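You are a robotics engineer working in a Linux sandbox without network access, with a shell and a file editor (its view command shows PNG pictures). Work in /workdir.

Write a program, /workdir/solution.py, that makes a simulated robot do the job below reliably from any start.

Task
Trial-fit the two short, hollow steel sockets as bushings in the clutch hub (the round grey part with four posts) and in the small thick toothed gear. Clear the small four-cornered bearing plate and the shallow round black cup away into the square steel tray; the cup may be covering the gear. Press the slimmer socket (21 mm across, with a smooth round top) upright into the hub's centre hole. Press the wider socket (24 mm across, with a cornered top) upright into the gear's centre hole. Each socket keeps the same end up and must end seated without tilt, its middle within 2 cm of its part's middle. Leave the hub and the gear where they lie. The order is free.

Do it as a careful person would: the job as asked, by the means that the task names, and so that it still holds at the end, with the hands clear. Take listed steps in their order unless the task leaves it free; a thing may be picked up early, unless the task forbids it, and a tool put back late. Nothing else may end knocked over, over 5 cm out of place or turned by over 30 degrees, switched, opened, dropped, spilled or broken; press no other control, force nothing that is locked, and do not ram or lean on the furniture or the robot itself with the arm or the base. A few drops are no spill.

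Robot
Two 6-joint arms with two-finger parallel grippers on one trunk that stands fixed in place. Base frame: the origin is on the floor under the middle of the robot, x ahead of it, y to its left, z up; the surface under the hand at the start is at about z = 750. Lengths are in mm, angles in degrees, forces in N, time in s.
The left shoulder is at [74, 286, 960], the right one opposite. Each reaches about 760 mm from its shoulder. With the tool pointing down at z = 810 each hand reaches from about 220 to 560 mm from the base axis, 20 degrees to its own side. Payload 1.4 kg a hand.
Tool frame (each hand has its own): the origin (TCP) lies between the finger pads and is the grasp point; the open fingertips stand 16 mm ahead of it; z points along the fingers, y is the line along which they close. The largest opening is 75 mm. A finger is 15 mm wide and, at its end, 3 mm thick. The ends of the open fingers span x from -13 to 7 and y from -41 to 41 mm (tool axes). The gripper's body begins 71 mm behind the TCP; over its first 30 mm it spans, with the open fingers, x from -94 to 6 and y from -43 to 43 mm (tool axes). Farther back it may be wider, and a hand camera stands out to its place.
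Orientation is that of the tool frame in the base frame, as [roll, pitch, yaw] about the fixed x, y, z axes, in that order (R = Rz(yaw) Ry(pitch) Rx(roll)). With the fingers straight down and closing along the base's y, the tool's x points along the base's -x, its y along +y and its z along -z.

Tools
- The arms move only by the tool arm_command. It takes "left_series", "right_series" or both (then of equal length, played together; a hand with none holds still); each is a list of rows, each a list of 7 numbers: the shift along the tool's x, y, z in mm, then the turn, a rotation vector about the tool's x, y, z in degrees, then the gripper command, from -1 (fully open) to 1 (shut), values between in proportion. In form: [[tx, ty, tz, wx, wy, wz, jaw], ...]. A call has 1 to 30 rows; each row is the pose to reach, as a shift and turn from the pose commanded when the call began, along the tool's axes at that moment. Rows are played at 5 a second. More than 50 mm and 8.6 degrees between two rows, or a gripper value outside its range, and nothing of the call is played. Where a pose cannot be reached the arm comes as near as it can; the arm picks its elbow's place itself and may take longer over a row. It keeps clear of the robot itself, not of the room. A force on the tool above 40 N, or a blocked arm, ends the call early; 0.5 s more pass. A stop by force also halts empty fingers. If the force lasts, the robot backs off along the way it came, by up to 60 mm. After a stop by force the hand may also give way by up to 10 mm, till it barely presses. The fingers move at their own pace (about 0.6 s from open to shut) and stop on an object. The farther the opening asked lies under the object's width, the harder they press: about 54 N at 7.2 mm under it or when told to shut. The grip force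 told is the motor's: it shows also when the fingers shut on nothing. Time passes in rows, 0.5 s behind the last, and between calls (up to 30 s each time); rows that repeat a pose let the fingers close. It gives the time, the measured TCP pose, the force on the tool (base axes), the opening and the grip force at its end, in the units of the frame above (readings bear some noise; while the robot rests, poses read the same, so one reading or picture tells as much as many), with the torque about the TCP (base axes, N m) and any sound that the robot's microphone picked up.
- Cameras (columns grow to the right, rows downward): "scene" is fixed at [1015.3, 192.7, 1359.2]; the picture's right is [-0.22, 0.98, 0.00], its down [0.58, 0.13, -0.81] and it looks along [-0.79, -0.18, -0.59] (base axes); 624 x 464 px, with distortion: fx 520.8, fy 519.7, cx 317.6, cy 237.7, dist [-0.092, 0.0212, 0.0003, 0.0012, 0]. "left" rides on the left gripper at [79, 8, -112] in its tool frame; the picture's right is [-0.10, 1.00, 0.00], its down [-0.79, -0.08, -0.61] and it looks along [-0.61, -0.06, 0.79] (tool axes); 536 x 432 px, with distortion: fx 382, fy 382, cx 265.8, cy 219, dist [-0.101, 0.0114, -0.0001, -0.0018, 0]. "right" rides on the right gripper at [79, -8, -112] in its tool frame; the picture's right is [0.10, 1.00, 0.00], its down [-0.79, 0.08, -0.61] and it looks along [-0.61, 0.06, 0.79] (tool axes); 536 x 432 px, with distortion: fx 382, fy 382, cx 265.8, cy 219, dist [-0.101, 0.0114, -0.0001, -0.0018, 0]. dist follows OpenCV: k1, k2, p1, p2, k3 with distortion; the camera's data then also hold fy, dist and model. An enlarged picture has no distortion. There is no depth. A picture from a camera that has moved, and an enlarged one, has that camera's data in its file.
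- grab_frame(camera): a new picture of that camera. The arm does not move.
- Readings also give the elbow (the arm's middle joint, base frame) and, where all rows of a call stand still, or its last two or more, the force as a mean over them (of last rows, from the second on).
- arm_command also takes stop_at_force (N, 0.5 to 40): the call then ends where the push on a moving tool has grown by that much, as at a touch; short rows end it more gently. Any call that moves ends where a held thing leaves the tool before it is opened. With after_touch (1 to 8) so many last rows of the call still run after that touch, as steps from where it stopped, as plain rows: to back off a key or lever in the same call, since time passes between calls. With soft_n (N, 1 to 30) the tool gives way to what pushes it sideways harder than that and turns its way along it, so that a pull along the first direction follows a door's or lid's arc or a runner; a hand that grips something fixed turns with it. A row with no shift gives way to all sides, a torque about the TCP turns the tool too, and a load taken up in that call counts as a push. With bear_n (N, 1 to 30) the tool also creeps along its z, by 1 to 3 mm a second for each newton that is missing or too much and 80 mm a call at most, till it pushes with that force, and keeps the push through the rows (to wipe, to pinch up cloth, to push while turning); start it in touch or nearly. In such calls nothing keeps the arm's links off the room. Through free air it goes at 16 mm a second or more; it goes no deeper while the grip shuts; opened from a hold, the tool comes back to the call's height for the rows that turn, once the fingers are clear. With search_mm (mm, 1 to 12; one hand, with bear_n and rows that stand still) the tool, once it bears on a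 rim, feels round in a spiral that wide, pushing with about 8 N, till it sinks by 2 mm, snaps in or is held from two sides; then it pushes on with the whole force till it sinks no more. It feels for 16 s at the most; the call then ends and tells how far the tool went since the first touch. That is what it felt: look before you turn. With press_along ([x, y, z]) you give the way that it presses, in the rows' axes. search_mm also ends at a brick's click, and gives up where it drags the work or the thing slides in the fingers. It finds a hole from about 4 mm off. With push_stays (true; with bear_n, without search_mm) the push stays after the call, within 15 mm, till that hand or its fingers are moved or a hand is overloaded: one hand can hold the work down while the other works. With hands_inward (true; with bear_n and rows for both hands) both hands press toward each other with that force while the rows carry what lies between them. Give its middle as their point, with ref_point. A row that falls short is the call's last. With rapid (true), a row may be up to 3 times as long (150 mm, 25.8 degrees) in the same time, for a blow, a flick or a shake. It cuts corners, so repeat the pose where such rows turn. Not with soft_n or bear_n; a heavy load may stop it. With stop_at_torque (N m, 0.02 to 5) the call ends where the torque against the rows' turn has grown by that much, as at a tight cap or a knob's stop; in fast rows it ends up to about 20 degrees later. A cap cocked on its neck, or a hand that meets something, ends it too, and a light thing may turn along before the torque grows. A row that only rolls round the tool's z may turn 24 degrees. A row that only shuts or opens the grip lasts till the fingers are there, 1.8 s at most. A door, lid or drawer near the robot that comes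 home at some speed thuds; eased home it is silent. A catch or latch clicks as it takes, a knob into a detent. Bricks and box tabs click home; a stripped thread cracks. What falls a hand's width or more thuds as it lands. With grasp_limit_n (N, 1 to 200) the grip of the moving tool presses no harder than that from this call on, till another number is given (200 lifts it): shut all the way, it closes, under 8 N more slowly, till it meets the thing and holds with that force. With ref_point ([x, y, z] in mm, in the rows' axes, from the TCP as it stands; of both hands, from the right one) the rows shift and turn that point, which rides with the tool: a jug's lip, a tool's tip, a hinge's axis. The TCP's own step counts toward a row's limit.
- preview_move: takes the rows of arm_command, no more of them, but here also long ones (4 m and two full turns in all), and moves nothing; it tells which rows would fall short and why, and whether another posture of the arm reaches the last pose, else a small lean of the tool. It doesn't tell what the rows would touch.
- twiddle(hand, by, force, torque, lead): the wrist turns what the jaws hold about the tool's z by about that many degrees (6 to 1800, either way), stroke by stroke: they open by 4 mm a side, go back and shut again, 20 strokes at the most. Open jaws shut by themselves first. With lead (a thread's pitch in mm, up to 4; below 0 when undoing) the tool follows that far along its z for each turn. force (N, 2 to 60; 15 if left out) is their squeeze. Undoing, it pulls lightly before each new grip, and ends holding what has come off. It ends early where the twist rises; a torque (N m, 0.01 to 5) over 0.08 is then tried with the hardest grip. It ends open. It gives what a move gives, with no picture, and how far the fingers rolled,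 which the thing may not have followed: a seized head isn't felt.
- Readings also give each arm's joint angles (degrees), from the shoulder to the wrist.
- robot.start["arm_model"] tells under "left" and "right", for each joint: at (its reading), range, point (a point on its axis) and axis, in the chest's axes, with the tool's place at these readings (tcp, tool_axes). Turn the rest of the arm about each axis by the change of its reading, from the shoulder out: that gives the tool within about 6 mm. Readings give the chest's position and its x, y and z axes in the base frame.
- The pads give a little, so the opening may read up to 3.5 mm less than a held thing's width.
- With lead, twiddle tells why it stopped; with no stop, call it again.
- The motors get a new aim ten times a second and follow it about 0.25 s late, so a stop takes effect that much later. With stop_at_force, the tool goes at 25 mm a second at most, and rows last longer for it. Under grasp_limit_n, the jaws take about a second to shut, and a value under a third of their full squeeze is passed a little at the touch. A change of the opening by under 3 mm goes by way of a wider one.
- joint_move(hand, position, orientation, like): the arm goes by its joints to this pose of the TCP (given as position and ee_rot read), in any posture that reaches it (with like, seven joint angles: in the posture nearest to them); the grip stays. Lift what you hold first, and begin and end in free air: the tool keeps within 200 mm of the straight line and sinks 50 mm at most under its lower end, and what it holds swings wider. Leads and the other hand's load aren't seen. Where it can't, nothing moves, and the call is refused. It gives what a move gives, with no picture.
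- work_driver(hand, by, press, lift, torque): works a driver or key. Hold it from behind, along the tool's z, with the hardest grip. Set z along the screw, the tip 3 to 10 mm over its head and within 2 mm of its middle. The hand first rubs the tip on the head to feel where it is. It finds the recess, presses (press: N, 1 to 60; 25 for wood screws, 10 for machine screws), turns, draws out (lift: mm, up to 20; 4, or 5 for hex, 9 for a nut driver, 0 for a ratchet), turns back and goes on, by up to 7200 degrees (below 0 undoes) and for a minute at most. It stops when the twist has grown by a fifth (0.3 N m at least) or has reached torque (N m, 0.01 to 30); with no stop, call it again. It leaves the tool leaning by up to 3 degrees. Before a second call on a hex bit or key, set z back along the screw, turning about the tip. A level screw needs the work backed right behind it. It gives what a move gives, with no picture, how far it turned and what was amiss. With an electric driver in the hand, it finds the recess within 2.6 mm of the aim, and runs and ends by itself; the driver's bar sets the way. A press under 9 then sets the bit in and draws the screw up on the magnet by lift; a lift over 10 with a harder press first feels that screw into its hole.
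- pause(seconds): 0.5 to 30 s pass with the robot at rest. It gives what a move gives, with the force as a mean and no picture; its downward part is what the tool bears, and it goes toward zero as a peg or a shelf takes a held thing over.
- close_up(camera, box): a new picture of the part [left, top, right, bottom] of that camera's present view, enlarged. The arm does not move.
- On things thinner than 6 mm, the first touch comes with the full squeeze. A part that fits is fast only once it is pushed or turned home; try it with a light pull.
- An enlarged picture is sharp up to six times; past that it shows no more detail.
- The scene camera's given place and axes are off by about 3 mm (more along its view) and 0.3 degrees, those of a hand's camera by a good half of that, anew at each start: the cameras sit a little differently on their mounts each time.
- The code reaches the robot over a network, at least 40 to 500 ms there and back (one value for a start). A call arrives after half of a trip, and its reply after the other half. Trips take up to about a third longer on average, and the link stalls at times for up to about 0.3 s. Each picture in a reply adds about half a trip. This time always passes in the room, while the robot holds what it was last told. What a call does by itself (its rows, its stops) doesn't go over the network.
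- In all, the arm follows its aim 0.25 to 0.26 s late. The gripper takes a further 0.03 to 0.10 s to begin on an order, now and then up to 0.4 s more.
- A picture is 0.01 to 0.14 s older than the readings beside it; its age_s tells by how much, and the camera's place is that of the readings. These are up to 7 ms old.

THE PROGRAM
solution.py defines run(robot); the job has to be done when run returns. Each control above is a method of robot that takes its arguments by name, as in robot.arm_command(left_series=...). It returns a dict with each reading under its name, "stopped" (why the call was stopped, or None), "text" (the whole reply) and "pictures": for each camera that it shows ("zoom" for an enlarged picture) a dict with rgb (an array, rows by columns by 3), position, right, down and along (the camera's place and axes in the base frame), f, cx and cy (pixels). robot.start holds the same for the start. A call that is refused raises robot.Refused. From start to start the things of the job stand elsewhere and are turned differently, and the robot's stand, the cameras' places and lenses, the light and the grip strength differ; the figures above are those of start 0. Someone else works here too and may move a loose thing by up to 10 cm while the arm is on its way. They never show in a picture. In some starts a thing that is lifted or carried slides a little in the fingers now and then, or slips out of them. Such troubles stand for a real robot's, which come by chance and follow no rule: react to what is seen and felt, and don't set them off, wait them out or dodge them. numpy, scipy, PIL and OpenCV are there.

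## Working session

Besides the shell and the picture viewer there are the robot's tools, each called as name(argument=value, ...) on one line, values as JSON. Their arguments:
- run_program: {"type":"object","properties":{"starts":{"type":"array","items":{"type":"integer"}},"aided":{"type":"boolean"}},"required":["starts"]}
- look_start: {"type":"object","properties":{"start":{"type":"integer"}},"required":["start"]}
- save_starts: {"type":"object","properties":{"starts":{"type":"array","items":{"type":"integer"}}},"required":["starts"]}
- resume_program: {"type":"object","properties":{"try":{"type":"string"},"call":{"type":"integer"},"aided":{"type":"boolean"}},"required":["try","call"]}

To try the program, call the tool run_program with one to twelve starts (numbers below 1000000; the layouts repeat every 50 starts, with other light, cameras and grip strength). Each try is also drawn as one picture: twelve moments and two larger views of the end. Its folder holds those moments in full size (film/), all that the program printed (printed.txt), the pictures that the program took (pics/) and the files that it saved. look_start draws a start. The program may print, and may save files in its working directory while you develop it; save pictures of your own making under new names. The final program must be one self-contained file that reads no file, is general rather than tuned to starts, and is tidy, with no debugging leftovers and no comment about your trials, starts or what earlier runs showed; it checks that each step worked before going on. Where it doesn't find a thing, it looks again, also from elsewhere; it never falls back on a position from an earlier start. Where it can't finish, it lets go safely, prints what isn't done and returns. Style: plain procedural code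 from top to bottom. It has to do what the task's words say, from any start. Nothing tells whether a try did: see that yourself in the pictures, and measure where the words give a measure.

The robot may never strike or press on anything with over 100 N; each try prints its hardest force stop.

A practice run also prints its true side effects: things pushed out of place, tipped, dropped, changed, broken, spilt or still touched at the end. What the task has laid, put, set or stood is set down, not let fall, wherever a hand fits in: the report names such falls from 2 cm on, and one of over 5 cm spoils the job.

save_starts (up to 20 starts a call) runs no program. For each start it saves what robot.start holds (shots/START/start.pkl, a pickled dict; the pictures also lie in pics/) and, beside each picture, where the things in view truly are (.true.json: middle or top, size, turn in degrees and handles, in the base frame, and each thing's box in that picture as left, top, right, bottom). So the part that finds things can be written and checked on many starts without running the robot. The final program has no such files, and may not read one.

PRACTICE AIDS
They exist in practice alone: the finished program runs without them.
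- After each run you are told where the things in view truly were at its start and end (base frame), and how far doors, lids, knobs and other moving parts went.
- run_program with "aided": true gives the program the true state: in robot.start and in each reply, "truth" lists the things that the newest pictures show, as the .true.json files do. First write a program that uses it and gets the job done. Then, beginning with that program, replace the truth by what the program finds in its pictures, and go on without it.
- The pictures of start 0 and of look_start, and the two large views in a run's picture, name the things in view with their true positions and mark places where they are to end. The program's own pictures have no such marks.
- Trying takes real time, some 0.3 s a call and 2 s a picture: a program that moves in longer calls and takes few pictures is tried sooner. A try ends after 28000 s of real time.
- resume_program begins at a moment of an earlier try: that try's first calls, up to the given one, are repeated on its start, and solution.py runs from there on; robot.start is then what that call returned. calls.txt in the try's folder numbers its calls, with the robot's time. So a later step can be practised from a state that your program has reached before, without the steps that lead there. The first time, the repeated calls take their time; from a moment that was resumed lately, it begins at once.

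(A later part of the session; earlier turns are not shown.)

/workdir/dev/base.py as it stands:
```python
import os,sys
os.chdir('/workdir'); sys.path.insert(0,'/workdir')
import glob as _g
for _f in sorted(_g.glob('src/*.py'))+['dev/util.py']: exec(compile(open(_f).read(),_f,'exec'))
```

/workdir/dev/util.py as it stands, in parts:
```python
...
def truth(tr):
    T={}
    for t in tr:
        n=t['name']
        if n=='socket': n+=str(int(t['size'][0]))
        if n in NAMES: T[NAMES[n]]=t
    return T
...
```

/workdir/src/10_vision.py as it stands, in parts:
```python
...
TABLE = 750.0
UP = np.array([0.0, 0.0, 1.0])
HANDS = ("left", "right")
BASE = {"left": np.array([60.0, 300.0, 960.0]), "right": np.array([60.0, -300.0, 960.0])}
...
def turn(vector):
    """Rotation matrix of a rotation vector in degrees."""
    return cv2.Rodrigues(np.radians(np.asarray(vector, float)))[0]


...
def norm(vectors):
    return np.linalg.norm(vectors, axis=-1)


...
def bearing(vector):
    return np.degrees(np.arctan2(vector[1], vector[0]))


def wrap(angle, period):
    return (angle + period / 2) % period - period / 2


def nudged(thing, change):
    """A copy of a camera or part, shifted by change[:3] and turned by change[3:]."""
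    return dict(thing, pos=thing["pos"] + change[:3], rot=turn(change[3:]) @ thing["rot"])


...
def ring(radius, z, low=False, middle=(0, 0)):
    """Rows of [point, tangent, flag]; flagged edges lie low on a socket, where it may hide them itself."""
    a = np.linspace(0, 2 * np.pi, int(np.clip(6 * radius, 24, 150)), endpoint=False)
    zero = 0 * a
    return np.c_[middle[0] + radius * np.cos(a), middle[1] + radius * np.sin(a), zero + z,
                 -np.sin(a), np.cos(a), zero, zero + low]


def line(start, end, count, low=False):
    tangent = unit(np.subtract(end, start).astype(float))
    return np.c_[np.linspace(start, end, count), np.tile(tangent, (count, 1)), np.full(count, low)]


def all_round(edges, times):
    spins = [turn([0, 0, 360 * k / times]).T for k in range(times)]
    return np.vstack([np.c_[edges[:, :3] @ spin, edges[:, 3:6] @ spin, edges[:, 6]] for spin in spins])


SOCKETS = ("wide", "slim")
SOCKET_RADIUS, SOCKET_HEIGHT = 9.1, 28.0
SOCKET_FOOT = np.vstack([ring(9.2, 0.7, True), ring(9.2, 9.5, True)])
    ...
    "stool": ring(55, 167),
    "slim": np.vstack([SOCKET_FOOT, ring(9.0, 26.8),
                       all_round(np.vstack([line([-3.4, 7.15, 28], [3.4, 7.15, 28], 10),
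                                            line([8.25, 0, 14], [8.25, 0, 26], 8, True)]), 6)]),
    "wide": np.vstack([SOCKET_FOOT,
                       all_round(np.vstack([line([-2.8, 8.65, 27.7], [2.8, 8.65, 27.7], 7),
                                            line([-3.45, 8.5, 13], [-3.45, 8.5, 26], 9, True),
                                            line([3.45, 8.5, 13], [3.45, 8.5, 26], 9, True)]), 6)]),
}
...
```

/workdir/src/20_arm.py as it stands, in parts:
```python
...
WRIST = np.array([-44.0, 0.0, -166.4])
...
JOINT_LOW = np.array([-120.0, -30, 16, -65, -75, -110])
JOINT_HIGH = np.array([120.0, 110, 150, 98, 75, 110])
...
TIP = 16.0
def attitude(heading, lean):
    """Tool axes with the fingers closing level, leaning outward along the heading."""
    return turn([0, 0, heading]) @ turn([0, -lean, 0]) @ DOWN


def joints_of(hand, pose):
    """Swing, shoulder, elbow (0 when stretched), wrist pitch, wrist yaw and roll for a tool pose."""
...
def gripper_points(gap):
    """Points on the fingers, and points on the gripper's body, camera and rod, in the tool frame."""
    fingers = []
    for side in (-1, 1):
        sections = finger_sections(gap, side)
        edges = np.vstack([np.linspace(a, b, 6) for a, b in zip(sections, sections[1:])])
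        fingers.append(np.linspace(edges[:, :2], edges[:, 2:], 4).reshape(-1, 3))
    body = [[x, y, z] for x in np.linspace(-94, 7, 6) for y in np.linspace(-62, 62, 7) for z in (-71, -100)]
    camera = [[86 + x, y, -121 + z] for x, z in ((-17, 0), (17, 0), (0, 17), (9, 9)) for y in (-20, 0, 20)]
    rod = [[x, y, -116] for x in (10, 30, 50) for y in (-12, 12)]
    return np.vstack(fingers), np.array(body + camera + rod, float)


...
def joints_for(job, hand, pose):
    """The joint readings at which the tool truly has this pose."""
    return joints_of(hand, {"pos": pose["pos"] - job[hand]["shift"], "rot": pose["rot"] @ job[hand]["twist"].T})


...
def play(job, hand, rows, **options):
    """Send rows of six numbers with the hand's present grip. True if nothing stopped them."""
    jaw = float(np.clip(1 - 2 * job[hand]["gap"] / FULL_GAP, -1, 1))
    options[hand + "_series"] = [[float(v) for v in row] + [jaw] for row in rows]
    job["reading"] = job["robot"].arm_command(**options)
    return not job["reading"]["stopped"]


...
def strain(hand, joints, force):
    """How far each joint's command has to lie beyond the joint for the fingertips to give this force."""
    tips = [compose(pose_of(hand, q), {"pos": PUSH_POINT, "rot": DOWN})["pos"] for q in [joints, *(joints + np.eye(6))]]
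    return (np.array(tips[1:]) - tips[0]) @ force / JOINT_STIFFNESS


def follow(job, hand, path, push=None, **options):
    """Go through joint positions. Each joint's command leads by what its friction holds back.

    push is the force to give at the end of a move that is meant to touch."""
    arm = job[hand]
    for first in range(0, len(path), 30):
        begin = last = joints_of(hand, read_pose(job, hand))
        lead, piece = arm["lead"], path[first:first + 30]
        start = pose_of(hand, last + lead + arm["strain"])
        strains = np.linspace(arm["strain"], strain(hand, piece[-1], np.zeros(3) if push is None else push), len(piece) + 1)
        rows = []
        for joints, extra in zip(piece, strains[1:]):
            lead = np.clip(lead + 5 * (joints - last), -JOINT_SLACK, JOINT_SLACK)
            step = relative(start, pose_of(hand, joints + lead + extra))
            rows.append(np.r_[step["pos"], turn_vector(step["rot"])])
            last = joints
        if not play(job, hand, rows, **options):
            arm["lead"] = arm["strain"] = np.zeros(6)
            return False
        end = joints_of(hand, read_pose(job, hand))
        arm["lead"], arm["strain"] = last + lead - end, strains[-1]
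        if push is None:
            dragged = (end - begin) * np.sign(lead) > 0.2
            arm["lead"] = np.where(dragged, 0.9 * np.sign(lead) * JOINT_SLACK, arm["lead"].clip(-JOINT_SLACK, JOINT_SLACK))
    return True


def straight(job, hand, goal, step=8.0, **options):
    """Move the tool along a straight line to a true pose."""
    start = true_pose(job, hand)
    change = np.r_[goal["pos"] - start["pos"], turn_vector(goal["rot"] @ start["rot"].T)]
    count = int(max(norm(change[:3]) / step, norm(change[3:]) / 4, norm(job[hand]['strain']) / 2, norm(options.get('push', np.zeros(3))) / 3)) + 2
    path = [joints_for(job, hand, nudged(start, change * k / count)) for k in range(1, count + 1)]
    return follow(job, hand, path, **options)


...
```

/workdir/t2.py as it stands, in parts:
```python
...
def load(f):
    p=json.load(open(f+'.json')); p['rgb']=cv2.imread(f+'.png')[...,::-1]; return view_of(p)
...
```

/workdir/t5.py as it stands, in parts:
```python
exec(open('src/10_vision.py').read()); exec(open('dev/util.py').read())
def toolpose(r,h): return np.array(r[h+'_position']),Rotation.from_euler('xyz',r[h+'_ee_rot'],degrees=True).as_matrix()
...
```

View /workdir/start0/pics/000_scene.png

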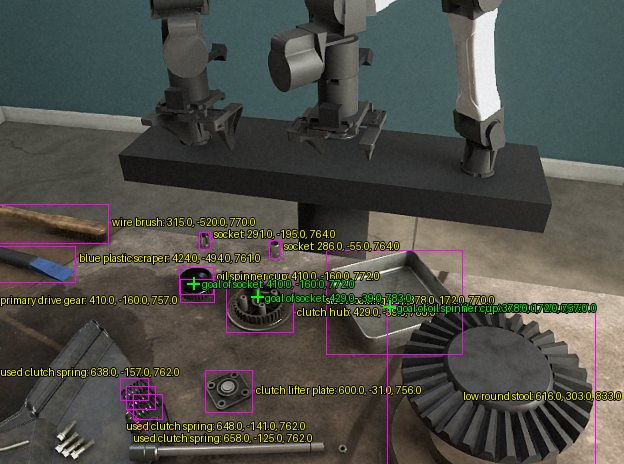

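```bash
cd /workdir && python - <<'EOF'
import re
s=open('src/10_vision.py').read()
s=s.replace('''    "slim": np.vstack([SOCKET_FOOT, ring(9.0, 26.8),
                       all_round(np.vstack([line([-3.4, 7.15, 28], [3.4, 7.15, 28], 10),
                                            line([8.25, 0, 14], [8.25, 0, 26], 8, True)]), 6)]),
    "wide": np.vstack([SOCKET_FOOT,
                       all_round(np.vstack([line([-2.8, 8.65, 27.7], [2.8, 8.65, 27.7], 7),
                                            line([-3.45, 8.5, 13], [-3.45, 8.5, 26], 9, True),
                                            line([3.45, 8.5, 13], [3.45, 8.5, 26], 9, True)]), 6)]),''','''    "slim": np.vstack([SOCKET_FOOT, ring(9.25, 26.8),
                       all_round(np.vstack([line([-3.4, 7.05, 28], [3.4, 7.05, 28], 10),
                                            line([8.15, 0, 14], [8.15, 0, 26], 8, True)]), 6)]),
    "wide": np.vstack([SOCKET_FOOT,
                       all_round(np.vstack([line([-2.8, 8.55, 28], [2.8, 8.55, 28], 7),
                                            line([-3.55, 8.5, 13], [-3.55, 8.5, 26], 9, True),
                                            line([3.55, 8.5, 13], [3.55, 8.5, 26], 9, True)]), 6)]),''')
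s=s.replace('SOCKET_RADIUS, SOCKET_HEIGHT = 9.1, 28.0','SOCKET_RADIUS, SOCKET_HEIGHT = 9.2, 28.0')
open('src/10_vision.py','w').write(s)
s=open('src/20_arm.py').read()
s=s.replace('''    return np.vstack(fingers), np.array(body + camera + rod, float)''','''    wrist = [ring(38, z, middle=WRIST[:2])[::15, :3] for z in (-130, -165, -200)]
    return np.vstack(fingers), np.vstack([body, camera, rod, *wrist])''')
s=s.replace("and points on the gripper's body, camera and rod, in the tool frame.","and points on the gripper's body, camera and wrist, in the tool frame.")
s=s.replace('''def straight(job, hand, goal, step=8.0, **options):''','''def straight(job, hand, goal, step=8.0, push=None):''')
s=s.replace('''    count = int(max(norm(change[:3]) / step, norm(change[3:]) / 4, norm(job[hand]['strain']) / 2, norm(options.get('push', np.zeros(3))) / 3)) + 2
    path = [joints_for(job, hand, nudged(start, change * k / count)) for k in range(1, count + 1)]
    return follow(job, hand, path, **options)''','''    loading = strain(hand, joints_for(job, hand, goal), push) - job[hand]["strain"]
    count = int(max(norm(change[:3]) / step, norm(change[3:]) / 4, norm(loading) / 1.5)) + 2
    path = [joints_for(job, hand, nudged(start, change * k / count)) for k in range(1, count + 1)]
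    return follow(job, hand, path, push)''')
s=s.replace('''def follow(job, hand, path, push=None, **options):''','''def follow(job, hand, path, push=None):''')
s=s.replace("strain(hand, piece[-1], np.zeros(3) if push is None else push)","strain(hand, piece[-1], push)").replace("if not play(job, hand, rows, **options):","if not play(job, hand, rows):")
s=s.replace('''give this force."""
''','''give this force."""
    if force is None:
        return np.zeros(6)
''')
open('src/20_arm.py','w').write(s)
EOF
cat > src/40_plan.py <<'EOF'


# ---------------------------------------------------------------- choosing hands and grips

SOLIDS = {"hub": [(56, 6), (39, 21), (29, 32)], "gear": [(29, 15)], "cup": [(28, 15)], "plate": [(34, 5), (16, 12)],
          "slim": [(11, 28)], "wide": [(12, 28)], "stool": [(112, 167)]}
GRIP_LEVEL = {"cup": 2.5, "plate": 5.5, "slim": 18.0, "wide": 18.0}
GRIP_WIDTH = {"cup": 55.0, "plate": 30.0, "slim": 17.0, "wide": 20.0}
OPENING = {"cup": 75.0, "plate": 46.0, "slim": 40.0, "wide": 42.0}
HOOK_TILT, SCAN = 13.0, 27.0


def placed(frame, points):
    return frame["pos"] + points @ frame["rot"].T


def clearance(job, points, without=()):
    """The least distance between these points and the known things on the bench."""
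    least = np.inf
    for name, part in job["parts"].items():
        if name not in without:
            local = (points - part["pos"]) @ part["rot"]
            if name == "tray":
                solids = [(abs(abs(local[:, :2]).max(1) - 82) - 4, 40)]
            else:
                solids = [(norm(local[:, :2]) - radius, top) for radius, top in SOLIDS[name]]
            least = min(least, *(np.maximum(beside, local[:, 2] - top).min() for beside, top in solids))
    return least


def shortfall(value, least, enough):
    return np.inf if value < least else (max(enough - value, 0) / (enough - least)) ** 2


def awkwardness(job, hand, pose, shape, touching):
    """A cost for how near a pose comes to the joints' ends, the bench and other things."""
    joints = joints_for(job, hand, pose)
    cost = 2 * shortfall(np.minimum(joints - JOINT_LOW, JOINT_HIGH - joints).min(), 4, 28)
    if cost < np.inf:
        fingers, body = (placed(pose, points) for points in shape)
        cost += shortfall(clearance(job, fingers, touching), 2, 12)
        cost += shortfall(min(clearance(job, body), body[:, 2].min() - TABLE), 6, 25)
    return cost


def grip_pose(name, foot, heading, lean):
    """The tool's pose when it holds a part that stands at foot."""
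    rot = attitude(heading, lean)
    corner = foot + turn([0, 0, heading]) @ [-7.5 * np.cos(np.radians(2 * lean)), 0, GRIP_LEVEL[name]]
    return {"pos": corner - rot @ [7, 0, TIP], "rot": rot}


def squared_up(part, heading):
    """The nearest heading at which the fingers meet a socket's flats."""
    return heading + wrap(bearing(part["rot"][:, 0]) - heading, 60) * (part["kind"] in SOCKETS)


def tray_spots(job, name):
    """Places on the tray's floor with their costs: clear of what lies there, and leaving room for the next thing."""
    tray, radius = job["parts"]["tray"], SOLIDS[name][0][0]
    spots = []
    for local in [np.array([x, y, TRAY_FLOOR]) for x in (-36, 0, 36) for y in (-36, 0, 36) if x or y]:
        spot = placed(tray, local)
        room = clearance(job, spot[None] - 50 * UP, [name]) - radius
        spots.append((shortfall(room, 6, 14) * 0.3 + 0.3 * (0 in local), spot))
    return [entry for entry in spots if entry[0] < np.inf]


def first(entry):
    return entry[0]


def best_delivery(job, hand, name, lean):
    """Cost, place and heading for leaving a part that is held with this lean."""
    shape = gripper_points(GRIP_WIDTH[name] + 10)
    if name in SOCKETS:
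        spots = [(0, job["parts"][HOST[name]]["pos"] + MOUTH[name] * UP)]
        swings = [(0, 0), (-SCAN, HOOK_TILT / 2), (SCAN, HOOK_TILT / 2)]
    else:
        spots, swings = tray_spots(job, name), [(0, 0)]
    options = [(np.inf, None, None)]
    for cost, spot in spots:
        for aside in (0, -15, 15, -30, 30):
            heading = bearing(spot - BASE[hand]) + aside
            worst = max(awkwardness(job, hand, grip_pose(name, spot, heading + twist, lean + tilt), shape,
                                    [name, HOST.get(name)]) for twist, tilt in swings)
            options.append((cost + worst + (aside / 60) ** 2, spot, heading))
    return min(options, key=first)


def best_plan(job, name, hands=HANDS):
    """The hand, lean and heading that suit both picking a part up and leaving it, or None."""
    part, shape = job["parts"][name], gripper_points(OPENING[name])
    plans = [(np.inf, None)]
    for hand in hands:
        ahead = bearing(part["pos"] - BASE[hand])
        headings = {round(squared_up(part, ahead + aside), 1) for aside in range(-60, 61, 12)}
        for lean in range(0, 49, 3):
            cost, heading = min((awkwardness(job, hand, grip_pose(name, part["pos"], heading, lean), shape, [name, "gear"])
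                                 + ((heading - ahead) / 90) ** 2, heading) for heading in headings)
            cost += ((lean - 13) / 30) ** 2
            if cost < min(plans, key=first)[0]:
                plans.append((cost + best_delivery(job, hand, name, lean)[0], (hand, heading, lean)))
    return min(plans, key=first)
EOF
cat > src/30_survey.py <<'EOF'


# ---------------------------------------------------------------- finding the parts

HOST = {"wide": "gear", "slim": "hub"}
MOUTH = {"wide": 14.9, "slim": 18.3}
SEAT_DEPTH = 14.2
TRAY_FLOOR = 4.0
EOF
cat > dev/plan_test.py <<'EOF'
exec(open('/workdir/dev/base.py').read())
def layout(s):
    T={}
    for c in ['scene','left','right']: T.update(truth(json.load(open(f'shots/{s}/pics/000_{c}.true.json'))['things']))
    job={'parts':{n:dict(kind=n,pos=np.r_[t['centre'][:2],t['foot_top_z'][0]],rot=turn([0,0,t['yaw']+45*(n=='plate')])) for n,t in T.items()}}
    for h in HANDS: job[h]={'shift':np.zeros(3),'twist':np.eye(3)}
    return job
if __name__=='__main__':
  for s in range(40):
    job=layout(s); out='%2d'%s; t=time.time()
    for n in('cup','plate','wide','slim'):
        c,p=best_plan(job,n)
        if p:
            h,hd,l=p; q=joints_of(h,grip_pose(n,job['parts'][n]['pos'],hd,l)); c2,spot,h2=best_delivery(job,h,n,l); q2=joints_of(h,grip_pose(n,spot,h2,l))
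            out+=' | %s %s l%2d a%3d e%3d/%3d c%.1f'%(n,h[0],l,hd-bearing(job['parts'][n]['pos']-BASE[h]),q[2],q2[2],c); job['parts'][n]['pos']=spot-14*UP*(n in SOCKETS)
        else: out+=' | %s NONE L%.0f R%.0f          '%(n,*[norm((job['parts'][n]['pos']-BASE[h])[:2]) for h in HANDS])
    print(out,'%.0fs'%(time.time()-t))
EOF
python dev/plan_test.py
```

```text
 0 | cup r l18 a  0 e101/ 40 c0.4 | plate r l33 a  0 e 40/ 45 c0.9 | wide r l 9 a 27 e123/ 88 c0.1 | slim l l12 a 16 e 79/ 43 c0.0 1s
 1 | cup l l21 a  0 e 47/104 c0.4 | plate l l39 a  0 e 35/129 c1.9 | wide r l12 a 25 e 99/ 61 c0.1 | slim l l21 a  6 e 87/ 40 c0.1 1s
 2 | cup l l 9 a  0 e 55/122 c0.3 | plate l l24 a  0 e 73/121 c0.4 | wide l l18 a 13 e 43/ 71 c0.0 | slim l l 6 a -5 e125/ 86 c0.1 1s
 3 | cup l l33 a  0 e 35/108 c1.0 | plate l l48 a  0 e 26/129 c3.4 | wide r l12 a-24 e 97/ 51 c0.1 | slim r l21 a -1 e 79/ 43 c0.1 1s
 4 | cup r l30 a  0 e103/ 41 c1.0 | plate r l45 a  0 e 41/ 47 c1.9 | wide r l12 a -6 e120/ 77 c0.0 | slim r l27 a 20 e 78/ 40 c0.3 1s
 5 | cup r l 0 a  0 e129/ 51 c0.7 | plate r l18 a  0 e 89/ 51 c0.3 | wide r l 0 a -8 e121/127 c0.7 | slim r l12 a -4 e107/ 98 c0.0 0s
 6 | cup r l21 a  0 e 91/ 46 c0.4 | plate l l36 a  0 e 34/109 c1.4 | wide r l12 a  8 e102/ 77 c0.0 | slim r l15 a 21 e 83/ 46 c0.1 1s
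 7 | cup l l21 a  0 e 47/ 97 c0.4 | plate l l30 a  0 e 42/ 85 c0.5 | wide r l15 a -7 e 49/ 66 c0.0 | slim l l21 a -2 e123/ 40 c0.1 1s
 8 | cup l l33 a  0 e 35/100 c1.1 | plate NONE L699 R715           | wide r l12 a-18 e 83/ 51 c0.0 | slim l l33 a 25 e 82/ 45 c0.5 0s
 9 | cup l l21 a  0 e 47/ 97 c0.4 | plate l l39 a  0 e 35/ 97 c1.8 | wide r l12 a-22 e 76/ 61 c0.1 | slim l l15 a  4 e116/ 45 c0.0 1s
10 | cup r l24 a  0 e108/ 41 c0.5 | plate r l36 a  0 e 47/ 39 c1.2 | wide r l12 a  1 e 98/ 92 c0.0 | slim r l18 a 21 e113/ 42 c0.1 1s
11 | cup l l21 a  0 e 47/100 c0.4 | plate l l39 a  0 e 35/126 c1.7 | wide r l12 a-14 e 53/ 61 c0.0 | slim l l12 a -3 e 46/ 76 c0.0 1s
12 | cup l l15 a  0 e 49/118 c0.6 | plate r l30 a  0 e 43/ 37 c1.0 | wide r l 3 a  7 e123/ 87 c0.1 | slim r l12 a -2 e 88/ 60 c0.0 1s
13 | cup l l33 a  0 e 35/114 c1.1 | plate r l45 a 11 e 38/ 51 c1.7 | wide r l12 a  5 e 96/ 77 c0.0 | slim l l24 a-11 e 65/ 43 c0.2 1s
14 | cup r l15 a  0 e 97/ 44 c0.4 | plate r l33 a  0 e 40/ 44 c0.7 | wide r l12 a -9 e108/ 92 c0.0 | slim r l18 a -2 e 95/ 42 c0.0 1s
15 | cup l l27 a  0 e 39/119 c0.7 | plate r l33 a  0 e 40/ 48 c0.9 | wide r l12 a-17 e108/ 92 c0.0 | slim r l18 a -1 e 84/ 42 c0.0 1s
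16 | cup l l21 a  0 e 46/112 c0.4 | plate r l39 a  0 e 40/ 47 c1.2 | wide r l12 a  2 e116/ 86 c0.0 | slim l l12 a-15 e 85/ 83 c0.0 1s
17 | cup l l21 a-11 e 46/111 c0.4 | plate l l33 a  0 e 36/138 c1.8 | wide r l12 a-21 e 97/ 86 c0.1 | slim l l18 a-22 e103/ 45 c0.1 1s
18 | cup l l21 a  0 e 47/110 c0.4 | plate l l39 a  0 e 35/137 c2.6 | wide r l12 a  0 e 89/ 61 c0.0 | slim l l15 a -6 e 71/ 41 c0.0 1s
19 | cup l l21 a  0 e 47/ 96 c0.4 | plate l l21 a  0 e 43/114 c0.2 | wide r l12 a 25 e 72/ 61 c0.1 | slim l l21 a 24 e 96/ 40 c0.2 1s
20 | cup l l33 a  0 e 35/111 c1.0 | plate r l42 a  0 e 33/ 44 c2.0 | wide r l12 a-22 e 52/ 77 c0.1 | slim r l15 a 16 e100/ 46 c0.0 1s
21 | cup r l30 a  0 e103/ 42 c1.0 | plate r l45 a  0 e 41/ 38 c2.0 | wide r l12 a -6 e104/ 77 c0.0 | slim r l27 a 18 e 93/ 40 c0.3 1s
22 | cup l l12 a  0 e 45/100 c0.3 | plate l l30 a  0 e 42/100 c0.5 | wide r l 6 a-23 e125/ 67 c0.2 | slim r l15 a  3 e 47/ 44 c0.0 1s
23 | cup l l27 a  0 e 42/104 c0.6 | plate l l45 a-12 e 35/127 c2.6 | wide r l12 a 11 e117/ 70 c0.0 | slim l l27 a -3 e 88/ 43 c0.2 1s
24 | cup r l27 a  0 e112/ 44 c0.5 | plate r l42 a  0 e 58/ 38 c1.5 | wide r l12 a -1 e107/ 92 c0.0 | slim r l18 a-22 e 94/ 42 c0.1 1s
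25 | cup l l33 a  0 e 35/108 c1.0 | plate NONE L699 R715           | wide r l12 a 24 e 59/ 51 c0.1 | slim l l21 a  0 e106/ 60 c0.2 0s
26 | cup l l18 a  0 e 55/117 c0.4 | plate l l24 a  0 e 40/130 c0.9 | wide l l15 a  2 e 79/ 47 c0.0 | slim l l12 a  5 e 66/ 53 c0.0 1s
27 | cup r l21 a  0 e 91/ 39 c0.4 | plate r l45 a  0 e 41/ 54 c1.8 | wide r l15 a 27 e113/ 82 c0.2 | slim r l27 a  0 e125/ 40 c0.3 1s
28 | cup l l27 a  0 e 42/109 c0.6 | plate l l45 a-12 e 35/130 c2.7 | wide r l12 a  0 e 88/ 70 c0.0 | slim l l27 a-10 e 97/ 43 c0.2 1s
29 | cup l l33 a  0 e 35/112 c1.0 | plate r l45 a  0 e 41/ 51 c2.4 | wide r l12 a  9 e104/ 77 c0.0 | slim r l27 a 21 e100/ 40 c0.3 1s
30 | cup l l27 a  0 e 42/110 c0.5 | plate l l45 a-12 e 35/134 c2.8 | wide r l12 a-26 e 87/ 70 c0.1 | slim l l27 a-25 e 61/ 43 c0.3 1s
31 | cup l l21 a  0 e 46/115 c0.4 | plate r l39 a  0 e 35/ 65 c1.5 | wide r l 3 a 18 e124/ 72 c0.2 | slim l l12 a 13 e103/ 57 c0.0 1s
32 | cup l l21 a  0 e 46/101 c0.4 | plate l l33 a  0 e 36/127 c1.0 | wide r l12 a 15 e 57/ 86 c0.0 | slim l l18 a  7 e123/ 45 c0.0 1s
33 | cup l l12 a  0 e 45/113 c0.3 | plate l l30 a  0 e 42/115 c0.5 | wide r l12 a  1 e 77/ 77 c0.0 | slim r l21 a -1 e 80/ 43 c0.1 1s
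34 | cup l l33 a  0 e 35/110 c1.0 | plate r l45 a 11 e 38/ 42 c1.8 | wide r l12 a -7 e 97/ 77 c0.0 | slim r l12 a-20 e 86/ 54 c0.1 1s
35 | cup l l21 a  0 e 47/101 c0.4 | plate l l39 a  0 e 35/134 c2.1 | wide r l12 a-22 e 78/ 61 c0.1 | slim l l12 a-14 e105/ 67 c0.0 1s
36 | cup r l27 a  0 e 99/ 43 c0.8 | plate r l45 a  0 e 41/ 46 c2.1 | wide r l12 a  3 e 92/ 77 c0.0 | slim r l12 a -4 e 93/ 56 c0.0 1s
37 | cup l l27 a  0 e 39/114 c0.6 | plate r l33 a  0 e 40/ 43 c0.9 | wide r l 9 a 22 e124/ 88 c0.1 | slim l l12 a 23 e 94/ 49 c0.1 1s
38 | cup l l33 a  0 e 35/ 99 c1.0 | plate r l42 a  0 e 33/ 67 c2.2 | wide r l12 a 18 e 93/ 77 c0.0 | slim r l27 a -1 e 94/ 40 c0.3 1s
39 | cup l l33 a  0 e 35/104 c1.1 | plate NONE L699 R715           | wide r l12 a 19 e 62/ 51 c0.0 | slim l l15 a 11 e 41/ 49 c0.0 0s
```

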